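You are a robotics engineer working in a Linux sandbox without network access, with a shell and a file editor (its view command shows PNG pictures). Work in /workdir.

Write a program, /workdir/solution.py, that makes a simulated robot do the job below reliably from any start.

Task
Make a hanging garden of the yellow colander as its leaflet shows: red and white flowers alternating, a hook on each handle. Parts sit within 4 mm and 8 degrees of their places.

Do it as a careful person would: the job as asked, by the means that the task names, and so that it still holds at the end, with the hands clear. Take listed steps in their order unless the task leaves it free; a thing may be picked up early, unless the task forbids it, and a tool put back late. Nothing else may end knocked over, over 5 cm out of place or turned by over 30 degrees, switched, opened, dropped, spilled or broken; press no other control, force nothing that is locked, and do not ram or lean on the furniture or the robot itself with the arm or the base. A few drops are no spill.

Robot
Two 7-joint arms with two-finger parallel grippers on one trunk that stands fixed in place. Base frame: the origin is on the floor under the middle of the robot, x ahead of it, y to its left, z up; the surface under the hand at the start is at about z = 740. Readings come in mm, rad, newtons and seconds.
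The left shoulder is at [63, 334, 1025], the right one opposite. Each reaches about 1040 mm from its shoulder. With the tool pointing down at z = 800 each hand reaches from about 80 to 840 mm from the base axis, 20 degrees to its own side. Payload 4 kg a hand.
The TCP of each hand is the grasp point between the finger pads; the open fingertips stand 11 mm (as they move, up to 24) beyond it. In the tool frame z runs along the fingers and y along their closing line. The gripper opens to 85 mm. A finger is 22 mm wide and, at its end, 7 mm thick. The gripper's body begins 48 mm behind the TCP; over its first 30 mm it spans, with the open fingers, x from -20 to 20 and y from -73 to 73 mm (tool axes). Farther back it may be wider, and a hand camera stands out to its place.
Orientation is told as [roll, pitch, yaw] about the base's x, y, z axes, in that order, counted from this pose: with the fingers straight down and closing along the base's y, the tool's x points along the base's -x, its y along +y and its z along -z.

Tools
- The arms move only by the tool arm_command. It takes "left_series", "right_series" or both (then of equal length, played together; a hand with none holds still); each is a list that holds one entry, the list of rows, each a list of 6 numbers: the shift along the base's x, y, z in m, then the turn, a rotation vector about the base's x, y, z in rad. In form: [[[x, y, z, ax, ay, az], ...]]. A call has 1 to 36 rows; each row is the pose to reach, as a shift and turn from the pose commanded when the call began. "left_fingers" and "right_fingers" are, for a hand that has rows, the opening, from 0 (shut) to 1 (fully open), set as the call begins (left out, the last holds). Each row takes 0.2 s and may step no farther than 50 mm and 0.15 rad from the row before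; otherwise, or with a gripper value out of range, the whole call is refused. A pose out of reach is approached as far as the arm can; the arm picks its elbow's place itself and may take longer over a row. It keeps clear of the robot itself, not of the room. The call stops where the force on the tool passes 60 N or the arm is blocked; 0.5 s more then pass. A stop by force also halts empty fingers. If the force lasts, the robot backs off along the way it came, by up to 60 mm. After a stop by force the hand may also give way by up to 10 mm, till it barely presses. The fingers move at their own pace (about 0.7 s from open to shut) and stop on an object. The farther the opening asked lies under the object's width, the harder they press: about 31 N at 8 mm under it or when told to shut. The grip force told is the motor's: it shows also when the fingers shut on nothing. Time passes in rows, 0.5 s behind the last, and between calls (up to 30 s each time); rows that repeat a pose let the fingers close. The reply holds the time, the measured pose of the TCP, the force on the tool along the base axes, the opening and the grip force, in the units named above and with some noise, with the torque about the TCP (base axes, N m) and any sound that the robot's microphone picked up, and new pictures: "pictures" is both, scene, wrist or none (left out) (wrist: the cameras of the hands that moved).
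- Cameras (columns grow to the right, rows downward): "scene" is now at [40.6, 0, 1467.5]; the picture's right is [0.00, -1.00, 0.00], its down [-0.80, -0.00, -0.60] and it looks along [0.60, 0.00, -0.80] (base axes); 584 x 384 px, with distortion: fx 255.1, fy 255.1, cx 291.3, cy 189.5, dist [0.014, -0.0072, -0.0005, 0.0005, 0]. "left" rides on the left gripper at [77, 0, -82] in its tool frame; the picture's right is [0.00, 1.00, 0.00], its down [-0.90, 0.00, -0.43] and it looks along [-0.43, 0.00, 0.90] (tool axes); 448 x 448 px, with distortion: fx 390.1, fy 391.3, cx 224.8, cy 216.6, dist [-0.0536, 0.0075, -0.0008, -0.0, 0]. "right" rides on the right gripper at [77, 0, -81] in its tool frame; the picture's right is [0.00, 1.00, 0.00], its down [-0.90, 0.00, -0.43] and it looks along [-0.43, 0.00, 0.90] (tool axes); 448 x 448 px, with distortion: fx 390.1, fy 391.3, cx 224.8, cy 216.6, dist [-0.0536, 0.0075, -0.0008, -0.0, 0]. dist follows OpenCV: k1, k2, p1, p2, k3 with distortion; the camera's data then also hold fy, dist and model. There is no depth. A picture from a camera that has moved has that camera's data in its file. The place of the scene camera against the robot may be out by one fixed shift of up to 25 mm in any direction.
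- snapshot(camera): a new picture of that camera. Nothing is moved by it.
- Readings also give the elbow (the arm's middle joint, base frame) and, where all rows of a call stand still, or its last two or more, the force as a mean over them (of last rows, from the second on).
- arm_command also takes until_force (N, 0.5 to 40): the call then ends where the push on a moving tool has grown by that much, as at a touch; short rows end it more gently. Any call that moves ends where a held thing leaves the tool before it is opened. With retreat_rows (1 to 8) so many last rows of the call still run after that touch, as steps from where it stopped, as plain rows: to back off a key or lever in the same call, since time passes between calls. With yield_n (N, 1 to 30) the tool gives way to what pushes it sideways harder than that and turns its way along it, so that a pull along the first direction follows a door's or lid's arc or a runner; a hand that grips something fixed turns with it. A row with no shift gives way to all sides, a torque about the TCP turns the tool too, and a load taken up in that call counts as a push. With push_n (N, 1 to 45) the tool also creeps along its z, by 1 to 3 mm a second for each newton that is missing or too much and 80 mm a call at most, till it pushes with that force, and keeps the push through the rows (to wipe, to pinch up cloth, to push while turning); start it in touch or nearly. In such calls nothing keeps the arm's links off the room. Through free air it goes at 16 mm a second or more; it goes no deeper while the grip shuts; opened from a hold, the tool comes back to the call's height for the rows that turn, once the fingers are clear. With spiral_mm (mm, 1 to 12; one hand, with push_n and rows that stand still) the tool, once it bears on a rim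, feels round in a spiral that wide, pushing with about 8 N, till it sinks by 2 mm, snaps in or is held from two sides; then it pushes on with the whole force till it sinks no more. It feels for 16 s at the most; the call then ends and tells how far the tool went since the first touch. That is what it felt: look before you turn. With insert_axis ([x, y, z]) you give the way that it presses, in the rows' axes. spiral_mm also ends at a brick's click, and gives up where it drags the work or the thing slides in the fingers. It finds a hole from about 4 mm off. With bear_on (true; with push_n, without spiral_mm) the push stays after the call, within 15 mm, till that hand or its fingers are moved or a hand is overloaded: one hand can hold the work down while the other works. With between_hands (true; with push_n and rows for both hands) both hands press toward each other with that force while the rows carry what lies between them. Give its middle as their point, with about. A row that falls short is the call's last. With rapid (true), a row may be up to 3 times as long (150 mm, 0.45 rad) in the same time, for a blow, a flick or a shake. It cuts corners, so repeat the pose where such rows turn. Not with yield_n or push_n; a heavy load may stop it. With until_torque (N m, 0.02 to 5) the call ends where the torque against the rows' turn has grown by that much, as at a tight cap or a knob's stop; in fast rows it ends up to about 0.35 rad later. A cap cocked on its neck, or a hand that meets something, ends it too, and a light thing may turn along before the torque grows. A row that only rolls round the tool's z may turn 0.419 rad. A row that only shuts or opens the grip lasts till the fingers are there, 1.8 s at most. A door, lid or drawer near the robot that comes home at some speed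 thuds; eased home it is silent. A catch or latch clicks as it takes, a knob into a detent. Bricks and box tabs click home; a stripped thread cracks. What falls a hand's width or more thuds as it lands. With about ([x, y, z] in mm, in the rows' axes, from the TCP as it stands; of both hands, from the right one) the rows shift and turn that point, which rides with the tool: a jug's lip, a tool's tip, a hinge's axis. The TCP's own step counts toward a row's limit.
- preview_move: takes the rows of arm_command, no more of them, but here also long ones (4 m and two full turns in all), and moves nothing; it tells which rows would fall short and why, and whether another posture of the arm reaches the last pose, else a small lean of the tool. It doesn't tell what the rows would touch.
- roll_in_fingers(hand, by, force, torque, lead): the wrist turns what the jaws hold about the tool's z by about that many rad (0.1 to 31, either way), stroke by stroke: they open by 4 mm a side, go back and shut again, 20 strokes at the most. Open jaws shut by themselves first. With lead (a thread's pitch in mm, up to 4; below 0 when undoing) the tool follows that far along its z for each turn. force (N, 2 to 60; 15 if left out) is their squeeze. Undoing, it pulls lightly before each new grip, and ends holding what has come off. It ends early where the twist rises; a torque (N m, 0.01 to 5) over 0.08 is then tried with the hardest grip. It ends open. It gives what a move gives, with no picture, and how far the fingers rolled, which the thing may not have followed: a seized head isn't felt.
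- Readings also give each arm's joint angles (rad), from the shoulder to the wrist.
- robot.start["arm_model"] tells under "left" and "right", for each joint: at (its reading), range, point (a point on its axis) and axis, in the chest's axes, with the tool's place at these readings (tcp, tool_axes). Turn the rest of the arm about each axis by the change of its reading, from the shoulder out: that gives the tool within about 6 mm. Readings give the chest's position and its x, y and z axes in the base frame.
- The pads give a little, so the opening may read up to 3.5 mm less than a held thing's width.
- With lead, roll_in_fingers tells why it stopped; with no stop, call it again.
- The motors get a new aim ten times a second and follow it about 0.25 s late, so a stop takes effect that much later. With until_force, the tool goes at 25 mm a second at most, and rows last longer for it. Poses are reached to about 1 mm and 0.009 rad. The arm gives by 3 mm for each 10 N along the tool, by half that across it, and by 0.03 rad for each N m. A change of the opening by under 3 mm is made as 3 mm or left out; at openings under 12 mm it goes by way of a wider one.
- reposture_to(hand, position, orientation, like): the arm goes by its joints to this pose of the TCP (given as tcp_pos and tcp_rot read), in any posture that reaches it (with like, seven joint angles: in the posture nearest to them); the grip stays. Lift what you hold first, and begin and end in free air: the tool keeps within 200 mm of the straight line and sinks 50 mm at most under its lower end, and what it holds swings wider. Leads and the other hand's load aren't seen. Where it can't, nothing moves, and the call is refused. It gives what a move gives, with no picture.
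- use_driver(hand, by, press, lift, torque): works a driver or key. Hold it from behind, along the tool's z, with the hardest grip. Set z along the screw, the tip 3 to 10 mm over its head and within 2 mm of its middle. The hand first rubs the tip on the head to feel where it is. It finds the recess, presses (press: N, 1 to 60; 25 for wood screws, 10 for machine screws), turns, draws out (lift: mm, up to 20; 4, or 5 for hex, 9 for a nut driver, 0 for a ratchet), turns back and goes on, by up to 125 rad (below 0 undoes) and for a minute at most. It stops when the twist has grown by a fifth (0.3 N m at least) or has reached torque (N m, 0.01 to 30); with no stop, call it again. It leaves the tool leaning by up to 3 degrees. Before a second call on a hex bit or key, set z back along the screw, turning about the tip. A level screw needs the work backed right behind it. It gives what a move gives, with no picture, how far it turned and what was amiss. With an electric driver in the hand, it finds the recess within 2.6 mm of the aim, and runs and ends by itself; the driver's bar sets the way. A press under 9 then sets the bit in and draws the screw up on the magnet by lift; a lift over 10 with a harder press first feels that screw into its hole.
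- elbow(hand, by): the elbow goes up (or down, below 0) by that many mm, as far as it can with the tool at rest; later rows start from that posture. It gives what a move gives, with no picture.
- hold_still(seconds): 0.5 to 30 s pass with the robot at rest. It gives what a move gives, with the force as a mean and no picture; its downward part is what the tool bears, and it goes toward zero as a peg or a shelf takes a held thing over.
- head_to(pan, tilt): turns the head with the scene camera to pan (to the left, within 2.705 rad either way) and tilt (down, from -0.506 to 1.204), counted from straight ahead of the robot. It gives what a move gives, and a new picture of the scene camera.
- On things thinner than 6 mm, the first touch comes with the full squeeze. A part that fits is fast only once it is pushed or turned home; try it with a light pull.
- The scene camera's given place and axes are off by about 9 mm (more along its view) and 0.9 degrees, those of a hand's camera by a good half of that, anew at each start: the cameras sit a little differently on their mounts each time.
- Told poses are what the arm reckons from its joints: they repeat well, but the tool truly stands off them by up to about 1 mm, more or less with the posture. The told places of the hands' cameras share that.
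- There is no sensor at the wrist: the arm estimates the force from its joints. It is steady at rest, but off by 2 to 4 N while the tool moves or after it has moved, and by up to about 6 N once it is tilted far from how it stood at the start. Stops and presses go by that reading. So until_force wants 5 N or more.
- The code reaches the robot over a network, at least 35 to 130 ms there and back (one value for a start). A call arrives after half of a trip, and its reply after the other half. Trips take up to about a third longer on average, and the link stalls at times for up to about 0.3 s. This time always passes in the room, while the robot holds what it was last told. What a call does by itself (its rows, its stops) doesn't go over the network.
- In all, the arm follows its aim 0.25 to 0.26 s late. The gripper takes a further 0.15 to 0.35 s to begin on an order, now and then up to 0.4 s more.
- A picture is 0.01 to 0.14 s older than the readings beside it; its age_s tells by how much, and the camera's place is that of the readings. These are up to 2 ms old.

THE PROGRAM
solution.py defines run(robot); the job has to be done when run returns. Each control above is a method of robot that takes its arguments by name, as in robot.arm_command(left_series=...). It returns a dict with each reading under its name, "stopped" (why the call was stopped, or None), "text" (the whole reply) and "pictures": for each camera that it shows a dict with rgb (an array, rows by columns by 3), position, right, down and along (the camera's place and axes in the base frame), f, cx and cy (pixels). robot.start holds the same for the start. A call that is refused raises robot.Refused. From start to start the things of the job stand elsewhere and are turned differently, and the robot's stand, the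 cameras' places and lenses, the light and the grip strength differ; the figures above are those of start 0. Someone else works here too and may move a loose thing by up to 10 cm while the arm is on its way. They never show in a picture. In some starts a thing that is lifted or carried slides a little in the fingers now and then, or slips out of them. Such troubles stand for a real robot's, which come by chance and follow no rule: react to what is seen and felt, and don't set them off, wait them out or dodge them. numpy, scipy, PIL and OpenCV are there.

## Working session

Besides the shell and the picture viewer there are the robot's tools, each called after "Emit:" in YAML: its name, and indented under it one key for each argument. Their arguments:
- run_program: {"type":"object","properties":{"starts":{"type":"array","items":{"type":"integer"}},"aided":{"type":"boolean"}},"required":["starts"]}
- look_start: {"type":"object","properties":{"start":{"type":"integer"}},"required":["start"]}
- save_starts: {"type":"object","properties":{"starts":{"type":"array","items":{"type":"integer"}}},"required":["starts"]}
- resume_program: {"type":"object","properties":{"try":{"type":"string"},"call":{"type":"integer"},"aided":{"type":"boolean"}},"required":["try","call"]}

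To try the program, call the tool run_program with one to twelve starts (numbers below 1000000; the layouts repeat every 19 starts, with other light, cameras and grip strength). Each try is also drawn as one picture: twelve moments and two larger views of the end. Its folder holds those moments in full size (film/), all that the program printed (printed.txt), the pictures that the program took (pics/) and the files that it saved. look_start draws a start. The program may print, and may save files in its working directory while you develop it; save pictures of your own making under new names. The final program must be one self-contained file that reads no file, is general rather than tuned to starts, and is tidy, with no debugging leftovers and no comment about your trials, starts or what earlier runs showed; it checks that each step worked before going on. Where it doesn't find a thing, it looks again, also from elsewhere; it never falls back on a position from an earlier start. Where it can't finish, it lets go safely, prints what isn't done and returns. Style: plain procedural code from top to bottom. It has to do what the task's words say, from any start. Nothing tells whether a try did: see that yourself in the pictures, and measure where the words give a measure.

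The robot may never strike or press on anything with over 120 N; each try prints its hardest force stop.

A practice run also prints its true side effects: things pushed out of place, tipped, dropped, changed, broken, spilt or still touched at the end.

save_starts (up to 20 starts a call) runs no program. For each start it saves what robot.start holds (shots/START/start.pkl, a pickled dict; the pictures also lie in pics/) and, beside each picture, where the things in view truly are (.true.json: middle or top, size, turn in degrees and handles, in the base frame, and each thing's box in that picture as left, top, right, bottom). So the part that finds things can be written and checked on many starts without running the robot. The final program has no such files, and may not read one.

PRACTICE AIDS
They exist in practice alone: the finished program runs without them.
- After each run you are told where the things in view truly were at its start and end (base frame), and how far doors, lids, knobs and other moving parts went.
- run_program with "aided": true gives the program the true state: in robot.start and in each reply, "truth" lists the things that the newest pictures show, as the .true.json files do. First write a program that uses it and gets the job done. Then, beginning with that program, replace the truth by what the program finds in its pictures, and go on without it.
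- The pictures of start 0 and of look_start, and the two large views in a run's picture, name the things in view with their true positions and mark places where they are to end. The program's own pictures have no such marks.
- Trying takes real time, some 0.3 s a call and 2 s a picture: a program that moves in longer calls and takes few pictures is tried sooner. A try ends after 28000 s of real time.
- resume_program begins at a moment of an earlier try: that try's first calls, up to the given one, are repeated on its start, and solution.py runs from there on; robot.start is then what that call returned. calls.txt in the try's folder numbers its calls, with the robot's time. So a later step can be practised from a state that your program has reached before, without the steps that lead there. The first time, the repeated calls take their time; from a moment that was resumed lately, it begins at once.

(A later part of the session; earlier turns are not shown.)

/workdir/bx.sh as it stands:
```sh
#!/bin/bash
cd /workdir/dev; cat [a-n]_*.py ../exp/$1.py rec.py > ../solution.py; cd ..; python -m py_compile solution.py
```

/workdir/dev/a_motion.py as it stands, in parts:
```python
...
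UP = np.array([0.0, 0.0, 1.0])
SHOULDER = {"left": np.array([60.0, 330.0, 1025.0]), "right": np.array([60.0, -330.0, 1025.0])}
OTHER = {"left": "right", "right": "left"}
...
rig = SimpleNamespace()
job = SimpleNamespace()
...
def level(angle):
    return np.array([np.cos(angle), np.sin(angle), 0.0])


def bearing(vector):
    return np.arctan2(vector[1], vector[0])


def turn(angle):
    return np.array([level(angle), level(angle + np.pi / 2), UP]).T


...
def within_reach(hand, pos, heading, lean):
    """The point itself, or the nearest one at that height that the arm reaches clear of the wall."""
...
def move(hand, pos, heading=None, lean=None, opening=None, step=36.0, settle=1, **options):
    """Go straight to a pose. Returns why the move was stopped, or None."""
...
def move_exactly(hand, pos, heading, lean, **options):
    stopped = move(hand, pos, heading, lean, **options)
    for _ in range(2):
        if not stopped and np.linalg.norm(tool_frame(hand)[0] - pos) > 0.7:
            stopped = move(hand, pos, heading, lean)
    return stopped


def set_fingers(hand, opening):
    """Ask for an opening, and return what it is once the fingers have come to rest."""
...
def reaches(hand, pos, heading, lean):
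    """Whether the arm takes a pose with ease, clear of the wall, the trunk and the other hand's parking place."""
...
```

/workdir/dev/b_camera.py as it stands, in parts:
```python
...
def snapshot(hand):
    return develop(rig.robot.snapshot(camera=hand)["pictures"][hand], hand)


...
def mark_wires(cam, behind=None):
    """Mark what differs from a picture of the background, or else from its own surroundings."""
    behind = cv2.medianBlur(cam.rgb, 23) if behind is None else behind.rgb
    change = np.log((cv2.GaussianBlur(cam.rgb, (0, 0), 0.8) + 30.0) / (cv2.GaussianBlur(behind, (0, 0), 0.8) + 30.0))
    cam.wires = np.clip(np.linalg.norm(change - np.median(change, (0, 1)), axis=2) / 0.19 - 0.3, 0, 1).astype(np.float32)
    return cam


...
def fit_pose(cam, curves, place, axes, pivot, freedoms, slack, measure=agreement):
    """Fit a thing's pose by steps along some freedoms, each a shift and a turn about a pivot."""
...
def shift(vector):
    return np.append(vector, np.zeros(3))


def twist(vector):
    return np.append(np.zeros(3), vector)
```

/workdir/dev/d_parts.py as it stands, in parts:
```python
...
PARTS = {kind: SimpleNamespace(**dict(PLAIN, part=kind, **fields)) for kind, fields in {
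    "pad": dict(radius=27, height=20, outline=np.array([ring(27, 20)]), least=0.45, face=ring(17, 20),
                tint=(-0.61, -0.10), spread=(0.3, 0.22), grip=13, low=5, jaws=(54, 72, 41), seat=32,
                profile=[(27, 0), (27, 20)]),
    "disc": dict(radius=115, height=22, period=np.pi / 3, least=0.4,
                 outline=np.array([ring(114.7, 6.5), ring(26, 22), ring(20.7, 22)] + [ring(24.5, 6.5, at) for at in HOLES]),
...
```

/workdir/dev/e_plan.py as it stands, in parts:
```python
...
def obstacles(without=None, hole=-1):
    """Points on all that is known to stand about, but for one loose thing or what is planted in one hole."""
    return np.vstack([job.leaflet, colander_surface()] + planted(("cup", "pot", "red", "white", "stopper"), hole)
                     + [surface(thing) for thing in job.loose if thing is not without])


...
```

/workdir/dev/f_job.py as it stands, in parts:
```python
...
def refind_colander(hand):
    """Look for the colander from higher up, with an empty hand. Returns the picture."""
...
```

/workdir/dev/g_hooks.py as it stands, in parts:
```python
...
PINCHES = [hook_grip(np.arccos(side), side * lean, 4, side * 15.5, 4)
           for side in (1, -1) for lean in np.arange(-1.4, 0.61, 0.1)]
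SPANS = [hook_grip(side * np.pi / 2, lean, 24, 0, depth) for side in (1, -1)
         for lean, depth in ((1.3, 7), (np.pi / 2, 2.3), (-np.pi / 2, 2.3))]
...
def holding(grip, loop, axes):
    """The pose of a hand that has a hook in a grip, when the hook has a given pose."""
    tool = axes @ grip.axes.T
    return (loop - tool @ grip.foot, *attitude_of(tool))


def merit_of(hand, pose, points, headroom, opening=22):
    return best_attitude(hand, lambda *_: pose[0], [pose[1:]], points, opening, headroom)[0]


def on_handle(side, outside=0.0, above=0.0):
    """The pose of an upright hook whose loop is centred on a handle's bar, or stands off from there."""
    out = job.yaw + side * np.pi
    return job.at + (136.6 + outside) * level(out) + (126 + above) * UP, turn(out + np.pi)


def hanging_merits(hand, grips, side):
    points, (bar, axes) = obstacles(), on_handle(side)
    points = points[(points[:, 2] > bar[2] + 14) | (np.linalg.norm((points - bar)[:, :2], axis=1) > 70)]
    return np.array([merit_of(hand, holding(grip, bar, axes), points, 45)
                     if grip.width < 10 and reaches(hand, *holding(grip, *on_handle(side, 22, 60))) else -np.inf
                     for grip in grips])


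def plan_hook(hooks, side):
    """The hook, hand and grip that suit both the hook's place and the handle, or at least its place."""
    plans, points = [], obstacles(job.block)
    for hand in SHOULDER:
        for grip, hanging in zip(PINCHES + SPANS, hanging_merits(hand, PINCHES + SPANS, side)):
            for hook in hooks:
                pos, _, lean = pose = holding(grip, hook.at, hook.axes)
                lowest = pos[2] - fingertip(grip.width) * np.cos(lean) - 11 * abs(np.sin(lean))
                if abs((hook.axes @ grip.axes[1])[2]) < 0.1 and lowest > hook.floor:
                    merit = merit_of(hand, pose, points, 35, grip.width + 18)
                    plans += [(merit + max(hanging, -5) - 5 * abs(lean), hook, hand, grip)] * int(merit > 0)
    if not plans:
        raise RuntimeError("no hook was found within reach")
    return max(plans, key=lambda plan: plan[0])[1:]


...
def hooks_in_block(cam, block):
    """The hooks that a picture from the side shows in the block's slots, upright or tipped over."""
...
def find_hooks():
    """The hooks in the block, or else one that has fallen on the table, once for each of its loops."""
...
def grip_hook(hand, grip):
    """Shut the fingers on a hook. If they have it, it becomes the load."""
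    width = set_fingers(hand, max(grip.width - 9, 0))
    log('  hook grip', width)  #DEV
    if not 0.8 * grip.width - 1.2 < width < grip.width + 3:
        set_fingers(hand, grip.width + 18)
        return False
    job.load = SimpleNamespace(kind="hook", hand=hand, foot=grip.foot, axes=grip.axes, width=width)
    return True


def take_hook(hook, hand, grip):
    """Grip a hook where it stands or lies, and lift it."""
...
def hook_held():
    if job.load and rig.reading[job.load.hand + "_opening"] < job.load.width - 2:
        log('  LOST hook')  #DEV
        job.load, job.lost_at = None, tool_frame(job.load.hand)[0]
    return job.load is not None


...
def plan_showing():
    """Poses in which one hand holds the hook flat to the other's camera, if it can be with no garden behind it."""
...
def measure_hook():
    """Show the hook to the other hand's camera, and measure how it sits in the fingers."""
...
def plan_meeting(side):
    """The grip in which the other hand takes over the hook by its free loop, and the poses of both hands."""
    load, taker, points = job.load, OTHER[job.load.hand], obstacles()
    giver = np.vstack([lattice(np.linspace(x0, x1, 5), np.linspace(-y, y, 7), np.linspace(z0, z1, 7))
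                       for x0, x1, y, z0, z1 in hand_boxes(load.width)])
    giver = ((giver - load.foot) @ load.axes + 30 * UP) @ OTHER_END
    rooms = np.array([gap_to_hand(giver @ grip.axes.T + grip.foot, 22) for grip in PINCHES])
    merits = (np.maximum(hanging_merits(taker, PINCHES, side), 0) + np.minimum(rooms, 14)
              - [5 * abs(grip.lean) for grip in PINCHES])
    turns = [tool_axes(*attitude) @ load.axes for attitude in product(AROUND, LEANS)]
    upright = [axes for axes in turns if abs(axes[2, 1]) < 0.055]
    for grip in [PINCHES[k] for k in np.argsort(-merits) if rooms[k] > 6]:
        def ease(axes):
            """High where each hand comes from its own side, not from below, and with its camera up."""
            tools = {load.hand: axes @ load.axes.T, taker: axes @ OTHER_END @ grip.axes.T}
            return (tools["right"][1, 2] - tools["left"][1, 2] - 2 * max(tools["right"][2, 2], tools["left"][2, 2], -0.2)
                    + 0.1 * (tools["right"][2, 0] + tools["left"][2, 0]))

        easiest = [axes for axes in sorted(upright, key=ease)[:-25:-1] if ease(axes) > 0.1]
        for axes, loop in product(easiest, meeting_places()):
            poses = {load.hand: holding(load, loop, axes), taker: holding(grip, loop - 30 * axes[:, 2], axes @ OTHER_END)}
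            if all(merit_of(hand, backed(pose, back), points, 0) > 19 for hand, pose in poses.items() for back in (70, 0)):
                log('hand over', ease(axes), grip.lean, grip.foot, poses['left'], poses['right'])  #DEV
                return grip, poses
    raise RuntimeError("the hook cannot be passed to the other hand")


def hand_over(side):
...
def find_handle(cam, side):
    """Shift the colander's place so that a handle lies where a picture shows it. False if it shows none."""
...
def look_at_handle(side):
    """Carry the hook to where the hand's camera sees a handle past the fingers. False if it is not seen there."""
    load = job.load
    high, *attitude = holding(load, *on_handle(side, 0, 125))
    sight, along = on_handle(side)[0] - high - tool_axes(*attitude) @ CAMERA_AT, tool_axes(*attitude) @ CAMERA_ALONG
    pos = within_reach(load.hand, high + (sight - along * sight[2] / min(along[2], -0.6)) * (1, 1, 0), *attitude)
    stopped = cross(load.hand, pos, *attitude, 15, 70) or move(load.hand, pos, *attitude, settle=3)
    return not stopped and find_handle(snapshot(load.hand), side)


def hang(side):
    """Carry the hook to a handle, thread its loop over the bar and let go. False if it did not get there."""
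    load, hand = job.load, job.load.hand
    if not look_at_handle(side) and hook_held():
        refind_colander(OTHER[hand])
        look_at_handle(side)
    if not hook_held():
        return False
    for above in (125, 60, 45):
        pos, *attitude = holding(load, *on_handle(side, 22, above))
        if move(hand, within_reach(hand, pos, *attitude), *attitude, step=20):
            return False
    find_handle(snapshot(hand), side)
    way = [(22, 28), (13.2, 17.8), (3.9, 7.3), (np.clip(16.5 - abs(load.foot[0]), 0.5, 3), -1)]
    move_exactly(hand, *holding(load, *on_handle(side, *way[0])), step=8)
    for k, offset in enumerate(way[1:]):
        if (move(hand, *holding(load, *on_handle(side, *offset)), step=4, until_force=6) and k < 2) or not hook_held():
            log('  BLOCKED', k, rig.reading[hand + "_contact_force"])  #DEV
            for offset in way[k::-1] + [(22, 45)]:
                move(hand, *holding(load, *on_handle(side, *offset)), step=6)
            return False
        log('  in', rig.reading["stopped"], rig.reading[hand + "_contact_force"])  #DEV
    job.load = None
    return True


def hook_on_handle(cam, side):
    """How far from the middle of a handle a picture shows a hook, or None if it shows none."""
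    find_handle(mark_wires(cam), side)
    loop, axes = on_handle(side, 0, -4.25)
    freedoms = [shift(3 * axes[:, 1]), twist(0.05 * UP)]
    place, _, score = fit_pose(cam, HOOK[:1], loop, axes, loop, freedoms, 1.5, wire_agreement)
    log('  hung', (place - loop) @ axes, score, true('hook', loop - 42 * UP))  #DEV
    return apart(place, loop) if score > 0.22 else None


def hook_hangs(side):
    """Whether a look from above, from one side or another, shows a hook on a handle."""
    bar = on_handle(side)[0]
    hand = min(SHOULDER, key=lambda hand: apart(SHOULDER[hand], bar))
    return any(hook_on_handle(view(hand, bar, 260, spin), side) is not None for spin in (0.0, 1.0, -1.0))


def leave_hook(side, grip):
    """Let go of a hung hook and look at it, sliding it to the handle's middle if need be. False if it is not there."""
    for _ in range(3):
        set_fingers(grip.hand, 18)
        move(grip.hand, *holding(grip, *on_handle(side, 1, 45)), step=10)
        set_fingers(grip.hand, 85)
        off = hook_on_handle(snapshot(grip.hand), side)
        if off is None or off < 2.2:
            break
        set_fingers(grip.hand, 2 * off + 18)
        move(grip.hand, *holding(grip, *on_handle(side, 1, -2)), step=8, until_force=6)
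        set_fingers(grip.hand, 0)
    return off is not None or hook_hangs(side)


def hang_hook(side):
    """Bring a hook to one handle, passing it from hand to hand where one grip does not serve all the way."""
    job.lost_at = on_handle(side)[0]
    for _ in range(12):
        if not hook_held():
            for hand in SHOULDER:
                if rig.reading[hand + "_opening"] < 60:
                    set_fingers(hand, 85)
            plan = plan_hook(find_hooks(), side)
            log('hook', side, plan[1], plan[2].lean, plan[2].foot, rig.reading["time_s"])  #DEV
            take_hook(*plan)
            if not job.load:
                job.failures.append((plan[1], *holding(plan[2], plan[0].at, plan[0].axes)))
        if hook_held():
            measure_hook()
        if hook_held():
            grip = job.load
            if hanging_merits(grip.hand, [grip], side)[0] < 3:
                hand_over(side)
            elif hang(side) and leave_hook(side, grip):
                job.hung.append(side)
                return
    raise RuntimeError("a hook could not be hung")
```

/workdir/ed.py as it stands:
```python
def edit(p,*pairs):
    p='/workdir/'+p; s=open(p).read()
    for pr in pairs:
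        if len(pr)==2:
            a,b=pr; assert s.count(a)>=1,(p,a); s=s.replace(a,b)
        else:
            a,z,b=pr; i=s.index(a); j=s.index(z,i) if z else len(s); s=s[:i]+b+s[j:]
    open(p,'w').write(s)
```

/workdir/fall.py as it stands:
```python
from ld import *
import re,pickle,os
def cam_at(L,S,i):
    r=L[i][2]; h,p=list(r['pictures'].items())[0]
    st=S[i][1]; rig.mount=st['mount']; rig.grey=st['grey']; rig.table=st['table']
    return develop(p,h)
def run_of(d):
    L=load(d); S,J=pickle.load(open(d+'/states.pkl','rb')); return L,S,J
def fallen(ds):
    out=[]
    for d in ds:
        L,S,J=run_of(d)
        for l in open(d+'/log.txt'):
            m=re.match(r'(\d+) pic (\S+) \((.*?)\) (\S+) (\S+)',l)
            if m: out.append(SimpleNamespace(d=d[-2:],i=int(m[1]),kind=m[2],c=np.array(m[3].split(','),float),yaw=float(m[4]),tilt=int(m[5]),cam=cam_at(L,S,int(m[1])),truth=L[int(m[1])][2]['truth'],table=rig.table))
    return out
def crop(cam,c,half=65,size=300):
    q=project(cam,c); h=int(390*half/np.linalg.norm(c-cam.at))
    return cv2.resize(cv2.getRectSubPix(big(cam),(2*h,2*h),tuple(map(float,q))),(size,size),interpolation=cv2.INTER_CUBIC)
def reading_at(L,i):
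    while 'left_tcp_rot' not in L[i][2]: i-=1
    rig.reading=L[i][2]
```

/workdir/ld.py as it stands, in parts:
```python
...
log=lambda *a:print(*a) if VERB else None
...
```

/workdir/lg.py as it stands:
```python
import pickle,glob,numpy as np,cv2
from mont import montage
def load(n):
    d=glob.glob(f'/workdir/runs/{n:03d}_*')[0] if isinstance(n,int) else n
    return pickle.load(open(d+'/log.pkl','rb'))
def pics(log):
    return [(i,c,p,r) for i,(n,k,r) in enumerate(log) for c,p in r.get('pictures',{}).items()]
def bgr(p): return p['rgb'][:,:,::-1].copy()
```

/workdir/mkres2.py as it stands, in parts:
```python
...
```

```bash
cd /workdir; cat ld.py | head -20; cat hk.py | head -30; cat > hs.py <<'E'
from fall import *
import glob
def states():
    """state at the moment of each 'hook N' plan"""
    out={}
    for d in sorted(glob.glob('runs/037_start*')+glob.glob('runs/046_start*')+glob.glob('runs/03[3-5]_start*')):
        s=int(d.split('start')[1])
        if not os.path.exists(d+'/states.pkl'): continue
        txt=open(d+'/log.txt').read()
        m=re.search(r'^(\d+) hook 0 ',txt,re.M)
        if m: out[s%19]=(d,int(m[1]),txt.count('hand over'))
    return out
if __name__=='__main__':
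    W={}
    for k,(d,i,n) in sorted(states().items()):
        L,S,J=run_of(d); j,r=S[i]
        j=dict(j,leaflet=J['leaflet'],clutter=J['clutter']); vars(job).update(j); vars(rig).update(r); reading_at(L,i)
        cam=mark_wires(cam_at(L,S,i))
        b=job.block
        place, axes, score = fit_pose(cam, PARTS["block"].outline, b.at, turn(b.yaw), b.at,[shift((2, 0, 0)), shift((0, 2, 0)), twist(0.02 * UP)], 1.8)
        b.at,b.yaw=place,bearing(axes[:,0])
        hooks=hooks_in_block(cam,b)
        W[k]=(d,i,n,dict(vars(job)),{a:v for a,v in vars(rig).items() if a not in('robot','reading')},{a:v for a,v in rig.reading.items() if a not in('pictures','truth')},hooks)
        print(k,d,i,n,len(hooks))
    pickle.dump(W,open('hookworlds.pkl','wb'))
E
python hs.py
```

```text
import sys,glob
from lg import *
np.set_printoptions(precision=2,suppress=True,linewidth=200)
for f in sorted(glob.glob('/workdir/dev/[a-n]_*.py')): exec(compile(open(f).read(),f,'exec'))
rig.table=740.; rig.wall=-520.
log=lambda *a:print(*a) if VERB else None
VERB=[]
true=lambda *a:""
rig.mount={};rig.grey={}
def grey_of(P):
    im=np.vstack([p['rgb'][:290:4,::4].reshape(-1,3) for p in P]).astype(float)+8
    uv=np.log(im[:,[0,2]]/im[:,[1]]); return np.median(uv[(np.abs(uv).max(1)<0.35)&(im.max(1)<230)],0)
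_D=None
def cams_of(s,h):
    global _D
    if _D is None: _D=pickle.load(open('/workdir/cache.pkl','rb'))
    if h not in _D[s]: return []
    d=_D[s][h]; rig.mount[h]=d['mount']; rig.grey[h]=grey_of(d['P'][:6])
    return [develop(p,h) for p in d['P']]
STARTS=[95,96,97,98,99,100,101,102,103,104,105,106,107,108,109,110,130,112,113,134]
from fall import *
W=pickle.load(open('/workdir/ends.pkl','rb')); rig.robot=SimpleNamespace(start=load('/workdir/runs/020_start0')[0][2]); rig.out=set()
def world(s):
    J=W[s]; vars(job).update(J); rig.table=job.at[2]; rig.wall=pickle.load(open('/workdir/wall.pkl','rb'))[s]; job.loose=[J['block']]; job.failures=[]
    job.done=[(k,None) for k in ('pad','disc','cup')]+[('pot',h) for h in range(6)]+[(('red','white')[h%2],h) for h in range(6)]+[('stopper',None)]
    return J['block']
rig.ranges={h:np.array(rig.robot.start['arm_model'][h]['range']) for h in SHOULDER}
0 runs/037_start57 538 0 2
1 runs/037_start58 682 0 2
2 runs/037_start59 683 0 2
3 runs/037_start60 524 1 2
4 runs/037_start61 772 1 2
5 runs/046_start62 568 0 2
6 runs/046_start63 586 0 2
7 runs/046_start64 536 0 2
8 runs/046_start65 542 1 2
9 runs/046_start66 546 0 2
10 runs/046_start67 560 0 2
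11 runs/046_start68 586 0 2
12 runs/046_start69 759 0 2
13 runs/046_start70 668 1 2
14 runs/046_start71 578 1 2
15 runs/046_start72 583 2 2
16 runs/034_start73 523 2 2
17 runs/046_start74 529 0 2
18 runs/037_start56 533 0 2
```

```bash
cd /workdir; cat > hw.py <<'E'
from fall import *
import time
HW=pickle.load(open('/workdir/hookworlds.pkl','rb'))
def world(k):
    d,i,n,j,r,rd,hooks=HW[k]; vars(job).update(j); vars(rig).update(r); rig.reading=rd; job.failures=[]
    return list(hooks)
E
python - <<'E'
from hw import *
for k in range(19):
    hooks=world(k)
    print(k,'col',job.at[:2].round(),'yaw',round(np.degrees(job.yaw)),'block',job.block.at[:2].round(),round(np.degrees(job.block.yaw)),[round(float(np.sign(h.axes[1,0]))) for h in hooks])
    for side in (0,1):
        m={h:hanging_merits(h,PINCHES,side) for h in SHOULDER}
        h,hand,g=plan_hook(hooks,side); hooks=[x for x in hooks if x is not h]
        print('    side',side,on_handle(side)[0][:2].round(),'best L %.0f R %.0f'%(m['left'].max(),m['right'].max()),'nR',(m['right']>=3).sum(),'plan',hand,g.width,round(g.lean,1),'hang %.0f'%hanging_merits(hand,[g],side)[0])
E
```

```text
0 col [559.  18.] yaw 92 block [ 758. -310.] 108 [1, 1]
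    side 0 [555. 155.] best L 24 R 24 nR 5 plan right 4 0.2 hang 24
    side 1 [ 563. -118.] best L 24 R 24 nR 21 plan right 4 0.0 hang 24
1 col [545.  29.] yaw 99 block [ 754. -327.] 87 [1, 1]
    side 0 [524. 164.] best L 24 R 24 nR 7 plan right 4 0.1 hang 24
    side 1 [ 566. -106.] best L 25 R 23 nR 21 plan right 4 0.0 hang 23
2 col [510. 141.] yaw -9 block [ 735. -284.] 98 [1, 1]
    side 0 [645. 120.] best L 26 R 18 nR 1 plan right 4 0.4 hang 18
    side 1 [375. 162.] best L 25 R 24 nR 15 plan right 4 0.0 hang 24
3 col [585.  61.] yaw 90 block [ 763. -240.] 82 [1, 1]
    side 0 [584. 198.] best L 23 R 18 nR 1 plan right 4 0.0 hang -inf
    side 1 [585. -76.] best L 24 R 24 nR 21 plan right 4 0.1 hang 24
4 col [503. 138.] yaw 1 block [ 755. -167.] 85 [1, 1]
    side 0 [639. 139.] best L 25 R 18 nR 1 plan right 4 0.0 hang -inf
    side 1 [366. 136.] best L 25 R 24 nR 15 plan right 4 0.1 hang 24
5 col [421. -19.] yaw 177 block [ 758. -290.] 94 [1, 1]
    side 0 [284. -12.] best L 24 R 24 nR 11 plan right 4 0.0 hang 24
    side 1 [557. -25.] best L 25 R 25 nR 13 plan right 4 -0.0 hang 25
6 col [480. 100.] yaw 115 block [ 739. -265.] 99 [1, 1]
    side 0 [422. 224.] best L 24 R 24 nR 9 plan right 4 -0.0 hang 24
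    side 1 [538. -24.] best L 25 R 23 nR 21 plan right 4 0.0 hang 23
7 col [548.  54.] yaw 88 block [ 725. -293.] 76 [1, 1]
    side 0 [553. 191.] best L 23 R 25 nR 3 plan right 4 0.3 hang 25
    side 1 [543. -82.] best L 24 R 24 nR 21 plan right 4 0.0 hang 24
8 col [566.  89.] yaw 88 block [ 727. -252.] 77 [1, 1]
    side 0 [571. 225.] best L 23 R 18 nR 1 plan right 4 0.4 hang 18
    side 1 [560. -48.] best L 24 R 24 nR 21 plan right 4 0.0 hang 24
9 col [ 510. -133.] yaw 165 block [ 732. -391.] 86 [1, 1]
    side 0 [378. -98.] best L 25 R 24 nR 17 plan right 4 0.0 hang 24
    side 1 [ 642. -168.] best L 19 R 25 nR 11 plan right 4 -0.0 hang 25
10 col [526. -61.] yaw 0 block [ 728. -311.] 77 [1, 1]
    side 0 [663. -61.] best L 25 R 25 nR 4 plan right 4 0.1 hang 25
    side 1 [390. -62.] best L 24 R 25 nR 19 plan right 4 0.0 hang 25
11 col [474. 115.] yaw 175 block [ 699. -154.] 98 [1, 1]
    side 0 [338. 126.] best L 25 R 24 nR 13 plan right 4 0.0 hang 24
    side 1 [610. 103.] best L 25 R 25 nR 5 plan right 4 0.2 hang 25
12 col [547. -32.] yaw 90 block [ 760. -441.] 88 [1, 1]
    side 0 [546. 104.] best L 24 R 24 nR 9 plan right 4 -0.0 hang 24
    side 1 [ 548. -169.] best L 24 R 23 nR 21 plan right 4 -0.1 hang 23
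13 col [589. -21.] yaw 104 block [ 763. -349.] 90 [1, 1]
    side 0 [557. 112.] best L 24 R 24 nR 9 plan right 4 -0.0 hang 24
    side 1 [ 622. -153.] best L 18 R 23 nR 21 plan right 4 0.0 hang 23
14 col [546.  21.] yaw 157 block [ 766. -311.] 83 [1, 1]
    side 0 [421.  75.] best L 26 R 23 nR 19 plan right 4 0.0 hang 23
    side 1 [672. -32.] best L 26 R 24 nR 7 plan right 4 0.1 hang 24
15 col [528. -11.] yaw 2 block [ 783. -350.] 87 [1, 1]
    side 0 [665.  -6.] best L 25 R 25 nR 5 plan right 24 1.3 hang -inf
    side 1 [392. -16.] best L 24 R 25 nR 17 plan right 24 1.3 hang -inf
16 col [506. 253.] yaw 172 block [ 843. -147.] 114 [1, 1]
    side 0 [371. 273.] best L 26 R 23 nR 8 plan right 24 1.3 hang -inf
    side 1 [642. 233.] best L 26 R -18 nR 0 plan right 24 1.3 hang -inf
17 col [440. -29.] yaw 178 block [ 758. -338.] 79 [1, 1]
    side 0 [303. -24.] best L 24 R 24 nR 13 plan right 4 0.0 hang 24
    side 1 [576. -34.] best L 25 R 25 nR 13 plan right 4 -0.0 hang 25
18 col [626. -26.] yaw 6 block [ 748. -306.] 95 [1, 1]
    side 0 [762. -11.] best L 2 R 19 nR 1 plan right 4 0.4 hang 19
    side 1 [490. -40.] best L 24 R 25 nR 21 plan right 4 0.0 hang 25
```

```bash
cd /workdir; for d in runs/046_start65 runs/046_start70 runs/046_start71 runs/046_start72 runs/037_start60 runs/037_start61 runs/037_start49 runs/037_start52 runs/037_start53; do echo "== $d"; grep -E '^[0-9]+ +(hook|hand over|shown|slot)' $d/log.txt | cut -c1-150 | grep -v slot; done
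```

```text
== runs/046_start65
542 hook 0 right 0.40 [-15.5 0.0 21.0] 842.60
559   hook grip 4.00
574   shown [-1.7 0.0 2.3] [0.0 -5.9 -0.0] (0.59, 0.39) 
575 hand over 2.14 0.00 [15.5 0.0 21.0] ([400.0 354.8 1036.7], 1.57, -1.34) ([400.0 286.4 1002.5], -1.57, -1.30)
595   hook grip 4.00
619   shown [0.0 -0.0 2.9] [-0.0 4.4 -0.0] (0.63, 0.43) 
650 hook 1 right 0.00 [15.5 0.0 21.0] 1068.90
669   hook grip 4.00
684   shown [0.9 0.0 0.9] [0.0 -2.8 -0.0] (0.61, 0.43) 
== runs/046_start70
668 hook 0 right -0.00 [-15.5 0.0 21.0] 1129.20
683   hook grip 4.10
699   shown [-2.5 0.0 -0.2] [0.0 2.7 -0.0] (0.64, 0.43) 
700 hand over 2.15 0.00 [15.5 0.0 21.0] ([480.0 250.0 1062.5], -1.57, 1.59) ([480.0 179.1 1093.7], 1.57, 1.50)
723   hook grip 4.10
746   shown [-2.5 0.0 -0.1] [-0.0 -0.8 -0.0] (0.59, 0.39) 
776 hook 1 right 0.00 [15.5 0.0 21.0] 1341.20
791   hook grip 4.10
807   shown [1.8 0.0 1.9] [-0.0 3.4 -0.0] (0.67, 0.48) 
== runs/046_start71
578 hook 0 right 0.00 [15.5 0.0 21.0] 886.20
590   hook grip 4.00
606   shown [2.7 -0.0 1.9] [-0.0 1.0 -0.0] (0.69, 0.48) 
634 hook 1 right 0.10 [-15.5 0.0 21.0] 989.90
648   hook grip 4.00
664   shown [-1.7 0.0 2.2] [-0.0 3.1 -0.0] (0.56, 0.37) 
665 hand over 2.14 0.20 [-15.5 0.0 21.0] ([480.0 293.3 991.0], 1.57, -1.49) ([480.0 223.3 1023.1], 1.57, 1.50)
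686   hook grip 4.00
710   shown [-2.5 0.0 1.6] [-0.0 -1.0 0.0] (0.51, 0.33) 
== runs/046_start72
583 hook 0 right 1.30 [0.0 0.0 17.7] 909.20
594   hook grip 22.70
612   shown [0.5 0.0 2.4] [-0.0 -2.5 0.0] (0.72, 0.46) 
613 hand over 0.52 0.30 [-15.5 0.0 21.0] ([491.2 -160.6 1063.4], -0.17, 0.26) ([476.5 -177.7 1007.6], -1.75, -1.80)
635   hook grip 3.80
657   shown [-0.5 -0.0 1.0] [-0.0 0.3 0.0] (0.57, 0.35) 
688 hook 1 right 1.30 [0.0 0.0 17.7] 1118.80
700   hook grip 22.70
718   shown [0.5 -0.0 0.4] [-0.0 4.0 0.0] (0.60, 0.38) 
719 hand over 0.46 0.00 [15.5 0.0 21.0] ([411.9 -159.4 1061.1], 3.14, -0.07) ([399.5 -178.7 1005.6], -1.57, -1.80)
741   hook grip 3.80
763   shown [2.3 -0.0 -0.1] [0.0 -0.3 -0.0] (0.48, 0.34) 
== runs/037_start60
524 hook 0 right 0.00 [15.5 0.0 21.0] 799.40
539   hook grip 4.00
555   shown [0.0 -0.0 1.2] [0.0 -2.2 -0.0] (0.66, 0.46) 
556 hand over 1.94 0.00 [15.5 0.0 21.0] ([480.0 261.8 1062.7], -1.57, 1.58) ([480.0 190.7 1093.6], -1.57, -1.60)
577   hook grip 4.00
600   shown [1.5 -0.0 1.6] [-0.0 2.7 -0.0] (0.52, 0.36) 
630 hook 1 right 0.10 [15.5 0.0 21.0] 1016.10
644   hook grip 4.00
660   shown [-2.9 -0.0 2.2] [0.0 -4.4 -0.0] (0.61, 0.42) 
== runs/037_start61
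772 hook 0 right 0.00 [15.5 0.0 21.0] 1472.90
786   hook grip 4.20
801   shown [-0.2 0.0 2.2] [0.0 -0.5 -0.0] (0.62, 0.40) 
802 hand over 2.04 -0.00 [-15.5 0.0 21.0] ([471.0 338.8 1021.2], -1.40, 1.63) ([483.5 268.1 995.1], 1.75, 1.50)
820   hook grip 4.20
844   shown [-0.2 -0.0 1.1] [-0.0 4.4 0.0] (0.56, 0.37) 
876 hook 1 right 0.10 [15.5 0.0 21.0] 1689.00
888   hook grip 4.20
903   shown [-2.2 -0.0 2.6] [0.0 -0.8 -0.0] (0.61, 0.42) 
== runs/037_start49
552 hook 0 right 0.00 [15.5 0.0 21.0] 848.20
564   hook grip 4.00
579   shown [0.3 0.0 1.7] [0.0 0.2 -0.0] (0.66, 0.44) 
606 hook 1 right 0.20 [-15.5 0.0 21.0] 949.50
618   hook grip 4.00
633   shown [0.9 0.0 0.8] [-0.0 2.8 0.0] (0.61, 0.41) 
634 hand over 2.14 -0.00 [-15.5 0.0 21.0] ([480.0 14.5 1099.7], -1.57, 1.49) ([480.0 -56.2 1065.4], -1.57, -1.50)
652   hook grip 4.00
675   shown [1.9 -0.0 1.5] [0.0 4.6 -0.0] (0.60, 0.38) 
== runs/037_start52
622 hook 0 right 0.00 [15.5 0.0 21.0] 993.60
639   hook grip 4.00
655   shown [-3.1 -0.0 0.9] [0.0 -3.1 -0.0] (0.62, 0.43) 
683 hook 1 right 0.10 [-15.5 0.0 21.0] 1106.20
698   hook grip 4.00
714   shown [-1.8 -0.0 0.7] [-0.0 6.6 0.0] (0.57, 0.37) 
715 hand over 2.13 0.20 [-15.5 0.0 21.0] ([480.0 295.5 1065.3], 1.57, -1.43) ([480.0 223.1 1094.4], 1.57, 1.50)
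734   hook grip 4.00
757   shown [-3.2 -0.0 1.2] [-0.0 0.3 0.0] (0.61, 0.39) 
== runs/037_start53
548 hook 0 right 1.30 [0.0 0.0 17.7] 828.90
561   hook grip 22.80
579   shown [1.3 -0.0 2.2] [-0.0 -0.0 -0.0] (0.71, 0.46) 
580 hand over 0.53 0.30 [-15.5 0.0 21.0] ([488.9 -160.8 1064.9], -0.35, 0.30) ([473.0 -175.7 1008.5], -1.92, -1.80)
604   hook grip 4.40
626   shown [1.6 0.0 -0.5] [-0.0 1.0 -0.0] (0.66, 0.41) 
659 hook 1 right 1.30 [0.0 0.0 17.7] 1044.30
674   hook grip 22.80
692   shown [1.8 0.0 0.5] [-0.0 5.2 -0.0] (0.68, 0.43) 
693 hand over 0.45 0.00 [15.5 0.0 21.0] ([411.0 -159.8 1062.5], 2.97, -0.09) ([395.2 -176.7 1006.7], -1.75, -1.80)
716   hook grip 4.00
738   shown [3.5 0.0 0.2] [0.0 -3.1 -0.0] (0.60, 0.46) 
```

```bash
cd /workdir; python - <<'E'
from ed import edit
edit('dev/g_hooks.py',
('''def on_handle(side''','''def plan_hook(''','''def on_handle(side, outside=0.0, above=0.0, tip=0.0):
    """The pose of a hook whose loop is centred on a handle's bar, or stands off from there. Its top may tip inward."""
    out = job.yaw + side * np.pi
    axes = Rotation.from_euler("ZY", [out + np.pi, tip]).as_matrix()
    return job.at + 136.6 * level(out) + 126 * UP + axes @ (-outside, 0, above), axes


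def plan_hanging(hand, grips, side):
    """For each grip, its merit for hanging a hook on a handle, and how far the hook is tipped to ease the reach."""
    points, bar, plans = obstacles(), on_handle(side)[0], np.full((len(grips), 2), -np.inf)
    points = points[(points[:, 2] > bar[2] + 14) | (np.linalg.norm((points - bar)[:, :2], axis=1) > 70)]
    for (k, grip), tip in product(enumerate(grips), (0.0, 0.06, -0.06, 0.12, -0.12, 0.18, 0.24, 0.3, 0.36)):
        if (grip.width < 10 and plans[k, 0] < 20 - 20 * abs(tip)
                and reaches(hand, *holding(grip, *on_handle(side, 22, 45, tip)))):
            merit = merit_of(hand, holding(grip, *on_handle(side, tip=tip)), points, 35) - 20 * abs(tip)
            plans[k] = max(tuple(plans[k]), (merit, tip))
    return plans.T


'''))
E
python - <<'E'
from hw import *
for k in range(19):
    hooks=world(k)
    for side in (0,1):
        t=time.time()
        m,tp=plan_hanging('right',PINCHES,side)
        n=len(PINCHES)//2
        s=max((0,1),key=lambda s:m[s*n:(s+1)*n].max())
        print(k,side,round(time.time()-t,1),' '.join('%.1f:%.0f/%.2f'%(abs(g.lean)*np.sign(g.lean*g.foot[0]),a,b) for g,a,b in list(zip(PINCHES,m,tp))[s*n+12:(s+1)*n:2]))
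E
```

```text
0 0 0.3 -0.2:24/0.00 0.0:22/0.12 0.2:18/0.30 0.4:-inf/-inf 0.6:-inf/-inf
0 1 0.2 -0.2:24/0.00 0.0:24/0.00 0.2:24/0.00 0.4:24/0.00 0.6:24/0.00
1 0 0.3 -0.2:24/0.00 0.0:23/0.06 0.2:19/0.24 0.4:-inf/-inf 0.6:-inf/-inf
1 1 0.2 -0.2:23/0.00 0.0:23/0.00 0.2:23/0.00 0.4:23/0.00 0.6:23/0.00
2 0 0.3 -0.2:22/0.12 0.0:18/0.30 0.2:-inf/-inf 0.4:-inf/-inf 0.6:-inf/-inf
2 1 0.1 -0.2:24/0.00 0.0:24/0.00 0.2:24/0.00 0.4:22/0.06 0.6:19/0.24
3 0 0.3 -0.2:21/0.12 0.0:18/0.30 0.2:-inf/-inf 0.4:-inf/-inf 0.6:-inf/-inf
3 1 0.1 -0.2:24/0.00 0.0:24/0.00 0.2:24/0.00 0.4:24/0.00 0.6:24/0.00
4 0 0.3 -0.2:22/0.12 0.0:19/0.30 0.2:-inf/-inf 0.4:-inf/-inf 0.6:-inf/-inf
4 1 0.1 -0.2:24/0.00 0.0:24/0.00 0.2:24/0.00 0.4:23/0.06 0.6:19/0.24
5 0 0.2 -0.2:24/0.00 0.0:24/0.00 0.2:23/0.06 0.4:19/0.24 0.6:-inf/-inf
5 1 0.2 -0.2:25/0.00 0.0:25/0.00 0.2:25/0.00 0.4:22/0.12 0.6:19/0.30
6 0 0.3 -0.2:24/0.00 0.0:24/0.00 0.2:20/0.18 0.4:17/0.36 0.6:-inf/-inf
6 1 0.2 -0.2:23/0.00 0.0:23/0.00 0.2:23/0.00 0.4:23/0.00 0.6:23/0.00
7 0 0.3 -0.2:23/0.06 0.0:20/0.24 0.2:-inf/-inf 0.4:-inf/-inf 0.6:-inf/-inf
7 1 0.1 -0.2:24/0.00 0.0:24/0.00 0.2:24/0.00 0.4:24/0.00 0.6:24/0.00
8 0 0.3 -0.2:16/0.18 0.0:14/0.36 0.2:-inf/-inf 0.4:-inf/-inf 0.6:-inf/-inf
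8 1 0.1 -0.2:24/0.00 0.0:24/0.00 0.2:24/0.00 0.4:24/0.00 0.6:24/0.00
9 0 0.2 -0.2:24/0.00 0.0:24/0.00 0.2:24/0.00 0.4:24/0.00 0.6:22/0.12
9 1 0.3 -0.2:25/0.00 0.0:25/0.00 0.2:25/0.00 0.4:21/0.18 0.6:18/0.36
10 0 0.2 -0.2:25/0.00 0.0:24/0.06 0.2:20/0.24 0.4:-inf/-inf 0.6:-inf/-inf
10 1 0.1 -0.2:25/0.00 0.0:25/0.00 0.2:25/0.00 0.4:25/0.00 0.6:22/0.12
11 0 0.2 -0.2:24/0.00 0.0:24/0.00 0.2:24/0.00 0.4:21/0.12 0.6:18/0.30
11 1 0.3 -0.2:25/0.00 0.0:21/0.18 0.2:17/0.36 0.4:-inf/-inf 0.6:-inf/-inf
12 0 0.3 -0.2:24/0.00 0.0:24/0.00 0.2:22/0.12 0.4:18/0.30 0.6:-inf/-inf
12 1 0.2 -0.2:23/0.00 0.0:23/0.00 0.2:23/0.00 0.4:23/0.00 0.6:23/0.00
13 0 0.3 -0.2:24/0.00 0.0:24/0.00 0.2:20/0.18 0.4:17/0.36 0.6:-inf/-inf
13 1 0.3 -0.2:23/0.00 0.0:23/0.00 0.2:23/0.00 0.4:23/0.00 0.6:23/0.00
14 0 0.2 -0.2:23/0.00 0.0:23/0.00 0.2:23/0.00 0.4:23/0.00 0.6:22/0.06
14 1 0.4 -0.2:24/0.00 0.0:23/0.06 0.2:20/0.24 0.4:-inf/-inf 0.6:-inf/-inf
15 0 0.3 -0.2:25/0.00 0.0:23/0.12 0.2:19/0.30 0.4:-inf/-inf 0.6:-inf/-inf
15 1 0.1 -0.2:25/0.00 0.0:25/0.00 0.2:25/0.00 0.4:24/0.00 0.6:22/0.12
16 0 0.1 -0.2:22/-0.06 0.0:23/0.00 0.2:23/0.00 0.4:20/0.18 0.6:16/0.36
16 1 0.3 -0.2:-inf/-inf 0.0:-inf/-inf 0.2:-inf/-inf 0.4:-inf/-inf 0.6:-inf/-inf
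17 0 0.2 -0.2:24/0.00 0.0:24/0.00 0.2:24/0.00 0.4:20/0.18 0.6:17/0.36
17 1 0.2 -0.2:25/0.00 0.0:25/0.00 0.2:25/0.00 0.4:21/0.18 0.6:18/0.36
18 0 0.2 -0.2:17/0.18 0.0:15/0.36 0.2:-inf/-inf 0.4:-inf/-inf 0.6:-inf/-inf
18 1 0.1 -0.2:25/0.00 0.0:25/0.00 0.2:25/0.00 0.4:25/0.00 0.6:25/0.00
```

```bash
cd /workdir; python - <<'E'
from ed import edit
edit('dev/g_hooks.py',
('''(0.0, 0.06, -0.06, 0.12, -0.12, 0.18, 0.24, 0.3, 0.36)''','''(0.0, 0.06, -0.06, 0.12, -0.12, 0.18, 0.24, 0.3, 0.36, 0.42)'''),
('''zip(PINCHES + SPANS, hanging_merits(hand, PINCHES + SPANS, side))''','''zip(PINCHES + SPANS, plan_hanging(hand, PINCHES + SPANS, side)[0])'''),
('''np.maximum(hanging_merits(taker, PINCHES, side), 0)''','''np.maximum(plan_hanging(taker, PINCHES, side)[0], 0)'''),
('''    job.load = SimpleNamespace(kind="hook", hand=hand, foot=grip.foot, axes=grip.axes, width=width)
''','''    job.load = SimpleNamespace(kind="hook", hand=hand, foot=grip.foot, axes=grip.axes, width=width,
                               passes=job.load.passes + 1 if job.load else 0)
'''),
('''*on_handle(side, 0, 125))''','''*on_handle(side, 0, 125, load.tip))'''),
('''def hang(side):''','''def hook_on_handle(''','''def hang(side):
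    """Carry the hook to a handle and thread its loop over the bar. False if it did not get there."""
    load, hand = job.load, job.load.hand

    def pose(outside, above):
        return holding(load, *on_handle(side, outside, above, load.tip))

    if not look_at_handle(side) and hook_held():
        refind_colander(OTHER[hand])
        look_at_handle(side)
    if not hook_held():
        return False
    for above in (125, 60, 45):
        if move(hand, within_reach(hand, *pose(22, above)), *pose(22, above)[1:], step=20):
            return False
    find_handle(snapshot(hand), side)
    way = [(22, 28), (13.2, 17.8), (3.9, 7.3), (np.clip(16.5 - abs(load.foot[0]), 0.5, 3), -1)]
    move_exactly(hand, *pose(*way[0]), step=8)
    for k, offset in enumerate(way[1:]):
        if (move(hand, *pose(*offset), step=4, until_force=6) and k < 2) or not hook_held():
            log('  BLOCKED', k, rig.reading[hand + "_contact_force"])  #DEV
            for offset in way[k::-1] + [(22, 45)]:
                move(hand, *pose(*offset), step=6)
            return False
        log('  in', rig.reading["stopped"], rig.reading[hand + "_contact_force"])  #DEV
    job.load = None
    return True


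'''),
('''*on_handle(side, 1, 45))''','''*on_handle(side, 1, 45, grip.tip))'''),
('''*on_handle(side, 1, -2))''','''*on_handle(side, 1, -2, grip.tip))'''),
('''def hang_hook(side):''',None,'''def hang_hook(side):
    """Bring a hook to one handle, passing it from hand to hand where one grip does not serve all the way.

    That turns it upside down, so it is passed back once if the first hand can hang it.
    """
    job.lost_at = on_handle(side)[0]
    for _ in range(12):
        if not hook_held():
            for hand in SHOULDER:
                if rig.reading[hand + "_opening"] < 60:
                    set_fingers(hand, 85)
            plan = plan_hook(find_hooks(), side)
            log('hook', side, plan[1], plan[2].lean, plan[2].foot, rig.reading["time_s"])  #DEV
            take_hook(*plan)
            if not job.load:
                job.failures.append((plan[1], *holding(plan[2], plan[0].at, plan[0].axes)))
        if hook_held():
            measure_hook()
        if hook_held():
            grip = job.load
            (merit,), (grip.tip,) = plan_hanging(grip.hand, [grip], side)
            log('  hanging', grip.hand, grip.passes, merit, grip.tip)  #DEV
            if merit < 3 or (grip.passes == 1 and plan_hanging(OTHER[grip.hand], PINCHES, side)[0].max() > 12):
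                hand_over(side)
            elif hang(side) and leave_hook(side, grip):
                job.hung.append(side)
                return
    raise RuntimeError("a hook could not be hung")
'''))
E
cat > tk2.py <<'E'
from hw import *
for k in (map(int,sys.argv[1:]) if sys.argv[1:] else range(19)):
    hooks=world(k)
    for side in (0,1):
      t=time.time()
      try:
        h,hand,g=plan_hook(hooks,side); hooks=[x for x in hooks if x is not h]
        o=[(hand,g.width,float(round(g.lean,1)))]
        job.load=SimpleNamespace(hand=hand,passes=0,**vars(g)); plan_showing()
        while len(o)<6:
            m,tp=plan_hanging(job.load.hand,[job.load],side)[:,0]
            if not(m<3 or (job.load.passes==1 and plan_hanging(OTHER[job.load.hand],PINCHES,side)[0].max()>12)): break
            g,_=plan_meeting(side); job.load=SimpleNamespace(hand=OTHER[job.load.hand],passes=job.load.passes+1,**vars(g)); o.append((job.load.hand,float(round(g.lean,1)))); plan_showing()
        print(k,side,o,round(m),tp,round(time.time()-t,1))
      except RuntimeError as e: print(k,side,o,e)
E
python tk2.py
```

```text
0 0 [('right', 4, 0.2)] 24 0.0 0.6
0 1 [('right', 4, 0.0)] 24 0.0 0.6
1 0 [('right', 4, 0.1)] 24 0.0 0.6
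1 1 [('right', 4, 0.0)] 23 0.0 0.5
2 0 [('right', 4, 0.2)] 22 0.12 0.6
2 1 [('right', 4, 0.0)] 24 0.0 0.3
3 0 [('right', 4, 0.2)] 21 0.12 0.7
3 1 [('right', 4, 0.1)] 24 0.0 0.5
4 0 [('right', 4, -0.0)] 19 0.3 0.7
4 1 [('right', 4, 0.1)] 24 0.0 0.3
5 0 [('right', 4, 0.0)] 24 0.0 0.5
5 1 [('right', 4, -0.0)] 25 0.0 0.5
6 0 [('right', 4, -0.0)] 24 0.0 0.7
6 1 [('right', 4, 0.0)] 23 0.0 0.6
7 0 [('right', 4, 0.3)] 25 0.0 0.7
7 1 [('right', 4, 0.0)] 24 0.0 0.5
8 0 [('right', 4, 0.3)] 20 0.06 0.8
8 1 [('right', 4, 0.0)] 24 0.0 0.5
9 0 [('right', 4, 0.0)] 24 0.0 0.4
9 1 [('right', 4, -0.0)] 25 0.0 0.7
10 0 [('right', 4, 0.1)] 25 0.0 0.7
10 1 [('right', 4, 0.0)] 25 0.0 0.3
11 0 [('right', 4, 0.0)] 24 0.0 0.5
11 1 [('right', 4, 0.2)] 25 0.0 0.6
12 0 [('right', 4, -0.0)] 24 0.0 0.6
12 1 [('right', 4, -0.1)] 23 0.0 0.6
13 0 [('right', 4, -0.0)] 24 0.0 0.5
13 1 [('right', 4, 0.0)] 23 0.0 0.7
14 0 [('right', 4, 0.0)] 23 0.0 0.4
14 1 [('right', 4, 0.1)] 24 0.0 0.6
15 0 [('right', 24, 1.3), ('left', 0.2), ('right', 0.1)] 25 0.0 1.7
15 1 [('right', 24, 1.3), ('left', 0.0), ('right', 0.0)] 25 0.0 0.8
16 0 [('right', 24, 1.3), ('left', 0.0), ('right', 0.0)] 23 0.0 0.6
16 1 [('right', 24, 1.3), ('left', -0.0)] 26 0.0 1.0
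17 0 [('right', 4, 0.0)] 24 0.0 0.4
17 1 [('right', 4, -0.0)] 25 0.0 0.5
18 0 [('right', 4, 0.3)] 21 0.06 0.7
18 1 [('right', 4, 0.0)] 25 0.0 0.2
```

```bash
cd /workdir; cat > exp/body.py <<E

def body():
    for side in (0, 1):
        if side not in job.hung: hang_hook(side)
    log('check',[hook_hangs(side) for side in (0,1)])
E
python mkres2.py 037_start61:772 046_start72:583 034_start73:523 046_start65:542 037_start56:533 037_start60:524; ./bx.sh e7
```

```text
[799.4, 804.0, 842.3, 842.6, 909.2, 1472.9]
```

Emit:
resume_program:
  try: "037_start61"
  call: 772

```text
start 61: the program ran to its end; ended at 1701 s after 124 calls; force stops 0; side effects: none; picture: runs/047_start61/film.png
truly, at the start (base frame, mm): yellow colander middle [503.0, 137.0, 805.0], turned -179.0 degrees; blue cup stopper middle [867.0, 507.0, 756.0], turned 99.0 degrees; cork pot disc middle [482.0, 464.0, 751.0], turned 138.0 degrees; clay watering cup middle [895.0, 424.0, 780.0], turned 180.0 degrees; round drain pad middle [737.0, 363.0, 750.0], turned -17.0 degrees; white flower plug middle [725.0, -354.0, 788.0], turned -50.0 degrees; red flower plug middle [557.0, -187.0, 788.0], turned -177.0 degrees; little clay pot middle [433.0, -306.0, 767.0], turned -142.0 degrees; white flower plug middle [537.0, -299.0, 788.0], turned -84.0 degrees; little clay pot middle [526.0, -416.0, 767.0], turned -167.0 degrees; red flower plug middle [676.0, -83.0, 788.0], turned -119.0 degrees; little clay pot middle [644.0, -219.0, 767.0], turned -94.0 degrees; large steel hook middle [758.0, -135.0, 770.0], turned -95.0 degrees; little clay pot middle [716.0, 44.0, 767.0], turned 17.0 degrees; red flower plug middle [872.0, -149.0, 788.0], turned 175.0 degrees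; little clay pot middle [620.0, -320.0, 767.0], turned 151.0 degrees
truly, at the end (base frame, mm): yellow colander middle [503.0, 138.0, 805.0], turned -179.0 degrees; blue cup stopper middle [502.0, 138.0, 911.0], turned 90.0 degrees; cork pot disc middle [503.0, 138.0, 875.0], turned 121.0 degrees; clay watering cup middle [503.0, 138.0, 864.0], turned -170.0 degrees; white flower plug middle [502.0, 215.0, 882.0], turned -20.0 degrees; red flower plug middle [436.0, 175.0, 882.0], turned 154.0 degrees; little clay pot middle [504.0, 60.0, 857.0], turned -62.0 degrees; white flower plug middle [438.0, 98.0, 882.0], turned -114.0 degrees; little clay pot middle [438.0, 99.0, 857.0], turned -114.0 degrees; red flower plug middle [570.0, 178.0, 882.0], turned -109.0 degrees; little clay pot middle [571.0, 100.0, 857.0], turned -146.0 degrees; large steel hook middle [366.0, 135.0, 845.0], turned -180.0 degrees; little clay pot middle [569.0, 178.0, 857.0], turned 88.0 degrees; red flower plug middle [504.0, 61.0, 882.0], turned -125.0 degrees; little clay pot middle [435.0, 175.0, 857.0], turned 131.0 degrees; little clay pot middle [501.0, 215.0, 857.0], turned -138.0 degrees
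```

Emit:
resume_program:
  try: "046_start72"
  call: 583

```text
start 72: the program ran to its end; ended at 1543 s after 318 calls; force stops 0; side effects: none; picture: runs/048_start72/film.png
truly, at the start (base frame, mm): yellow colander middle [528.0, -11.0, 805.0], turned -178.0 degrees; blue cup stopper middle [647.0, 284.0, 756.0], turned -152.0 degrees; cork pot disc middle [432.0, 315.0, 751.0], turned 65.0 degrees; clay watering cup middle [741.0, 301.0, 780.0], turned -18.0 degrees; round drain pad middle [771.0, 440.0, 750.0], turned 166.0 degrees; white flower plug middle [849.0, -383.0, 788.0], turned -64.0 degrees; red flower plug middle [391.0, -256.0, 788.0], turned -177.0 degrees; little clay pot middle [546.0, -338.0, 767.0], turned -111.0 degrees; white flower plug middle [306.0, -242.0, 788.0], turned -157.0 degrees; little clay pot middle [551.0, -193.0, 767.0], turned -67.0 degrees; red flower plug middle [601.0, -520.0, 788.0], turned -28.0 degrees; little clay pot middle [630.0, -384.0, 767.0], turned -1.0 degrees; large steel hook middle [783.0, -320.0, 770.0], turned -93.0 degrees; little clay pot middle [542.0, -423.0, 767.0], turned 86.0 degrees; red flower plug middle [650.0, -248.0, 788.0], turned -145.0 degrees; little clay pot middle [313.0, -440.0, 767.0], turned -116.0 degrees
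truly, at the end (base frame, mm): yellow colander middle [528.0, -11.0, 805.0], turned -178.0 degrees; blue cup stopper middle [528.0, -10.0, 911.0], turned -164.0 degrees; cork pot disc middle [528.0, -12.0, 875.0], turned 62.0 degrees; clay watering cup middle [527.0, -11.0, 864.0], turned -34.0 degrees; white flower plug middle [525.0, 66.0, 882.0], turned 55.0 degrees; red flower plug middle [531.0, -89.0, 882.0], turned -82.0 degrees; little clay pot middle [531.0, -90.0, 857.0], turned -20.0 degrees; white flower plug middle [463.0, -53.0, 882.0], turned 123.0 degrees; little clay pot middle [596.0, -47.0, 857.0], turned -163.0 degrees; red flower plug middle [594.0, 30.0, 882.0], turned 21.0 degrees; little clay pot middle [524.0, 66.0, 857.0], turned 119.0 degrees; large steel hook middle [390.0, -15.0, 845.0], turned -177.0 degrees; little clay pot middle [460.0, 24.0, 857.0], turned 117.0 degrees; red flower plug middle [460.0, 25.0, 882.0], turned -166.0 degrees; little clay pot middle [464.0, -52.0, 857.0], turned 24.0 degrees; little clay pot middle [594.0, 30.0, 857.0], turned 1.0 degrees
```

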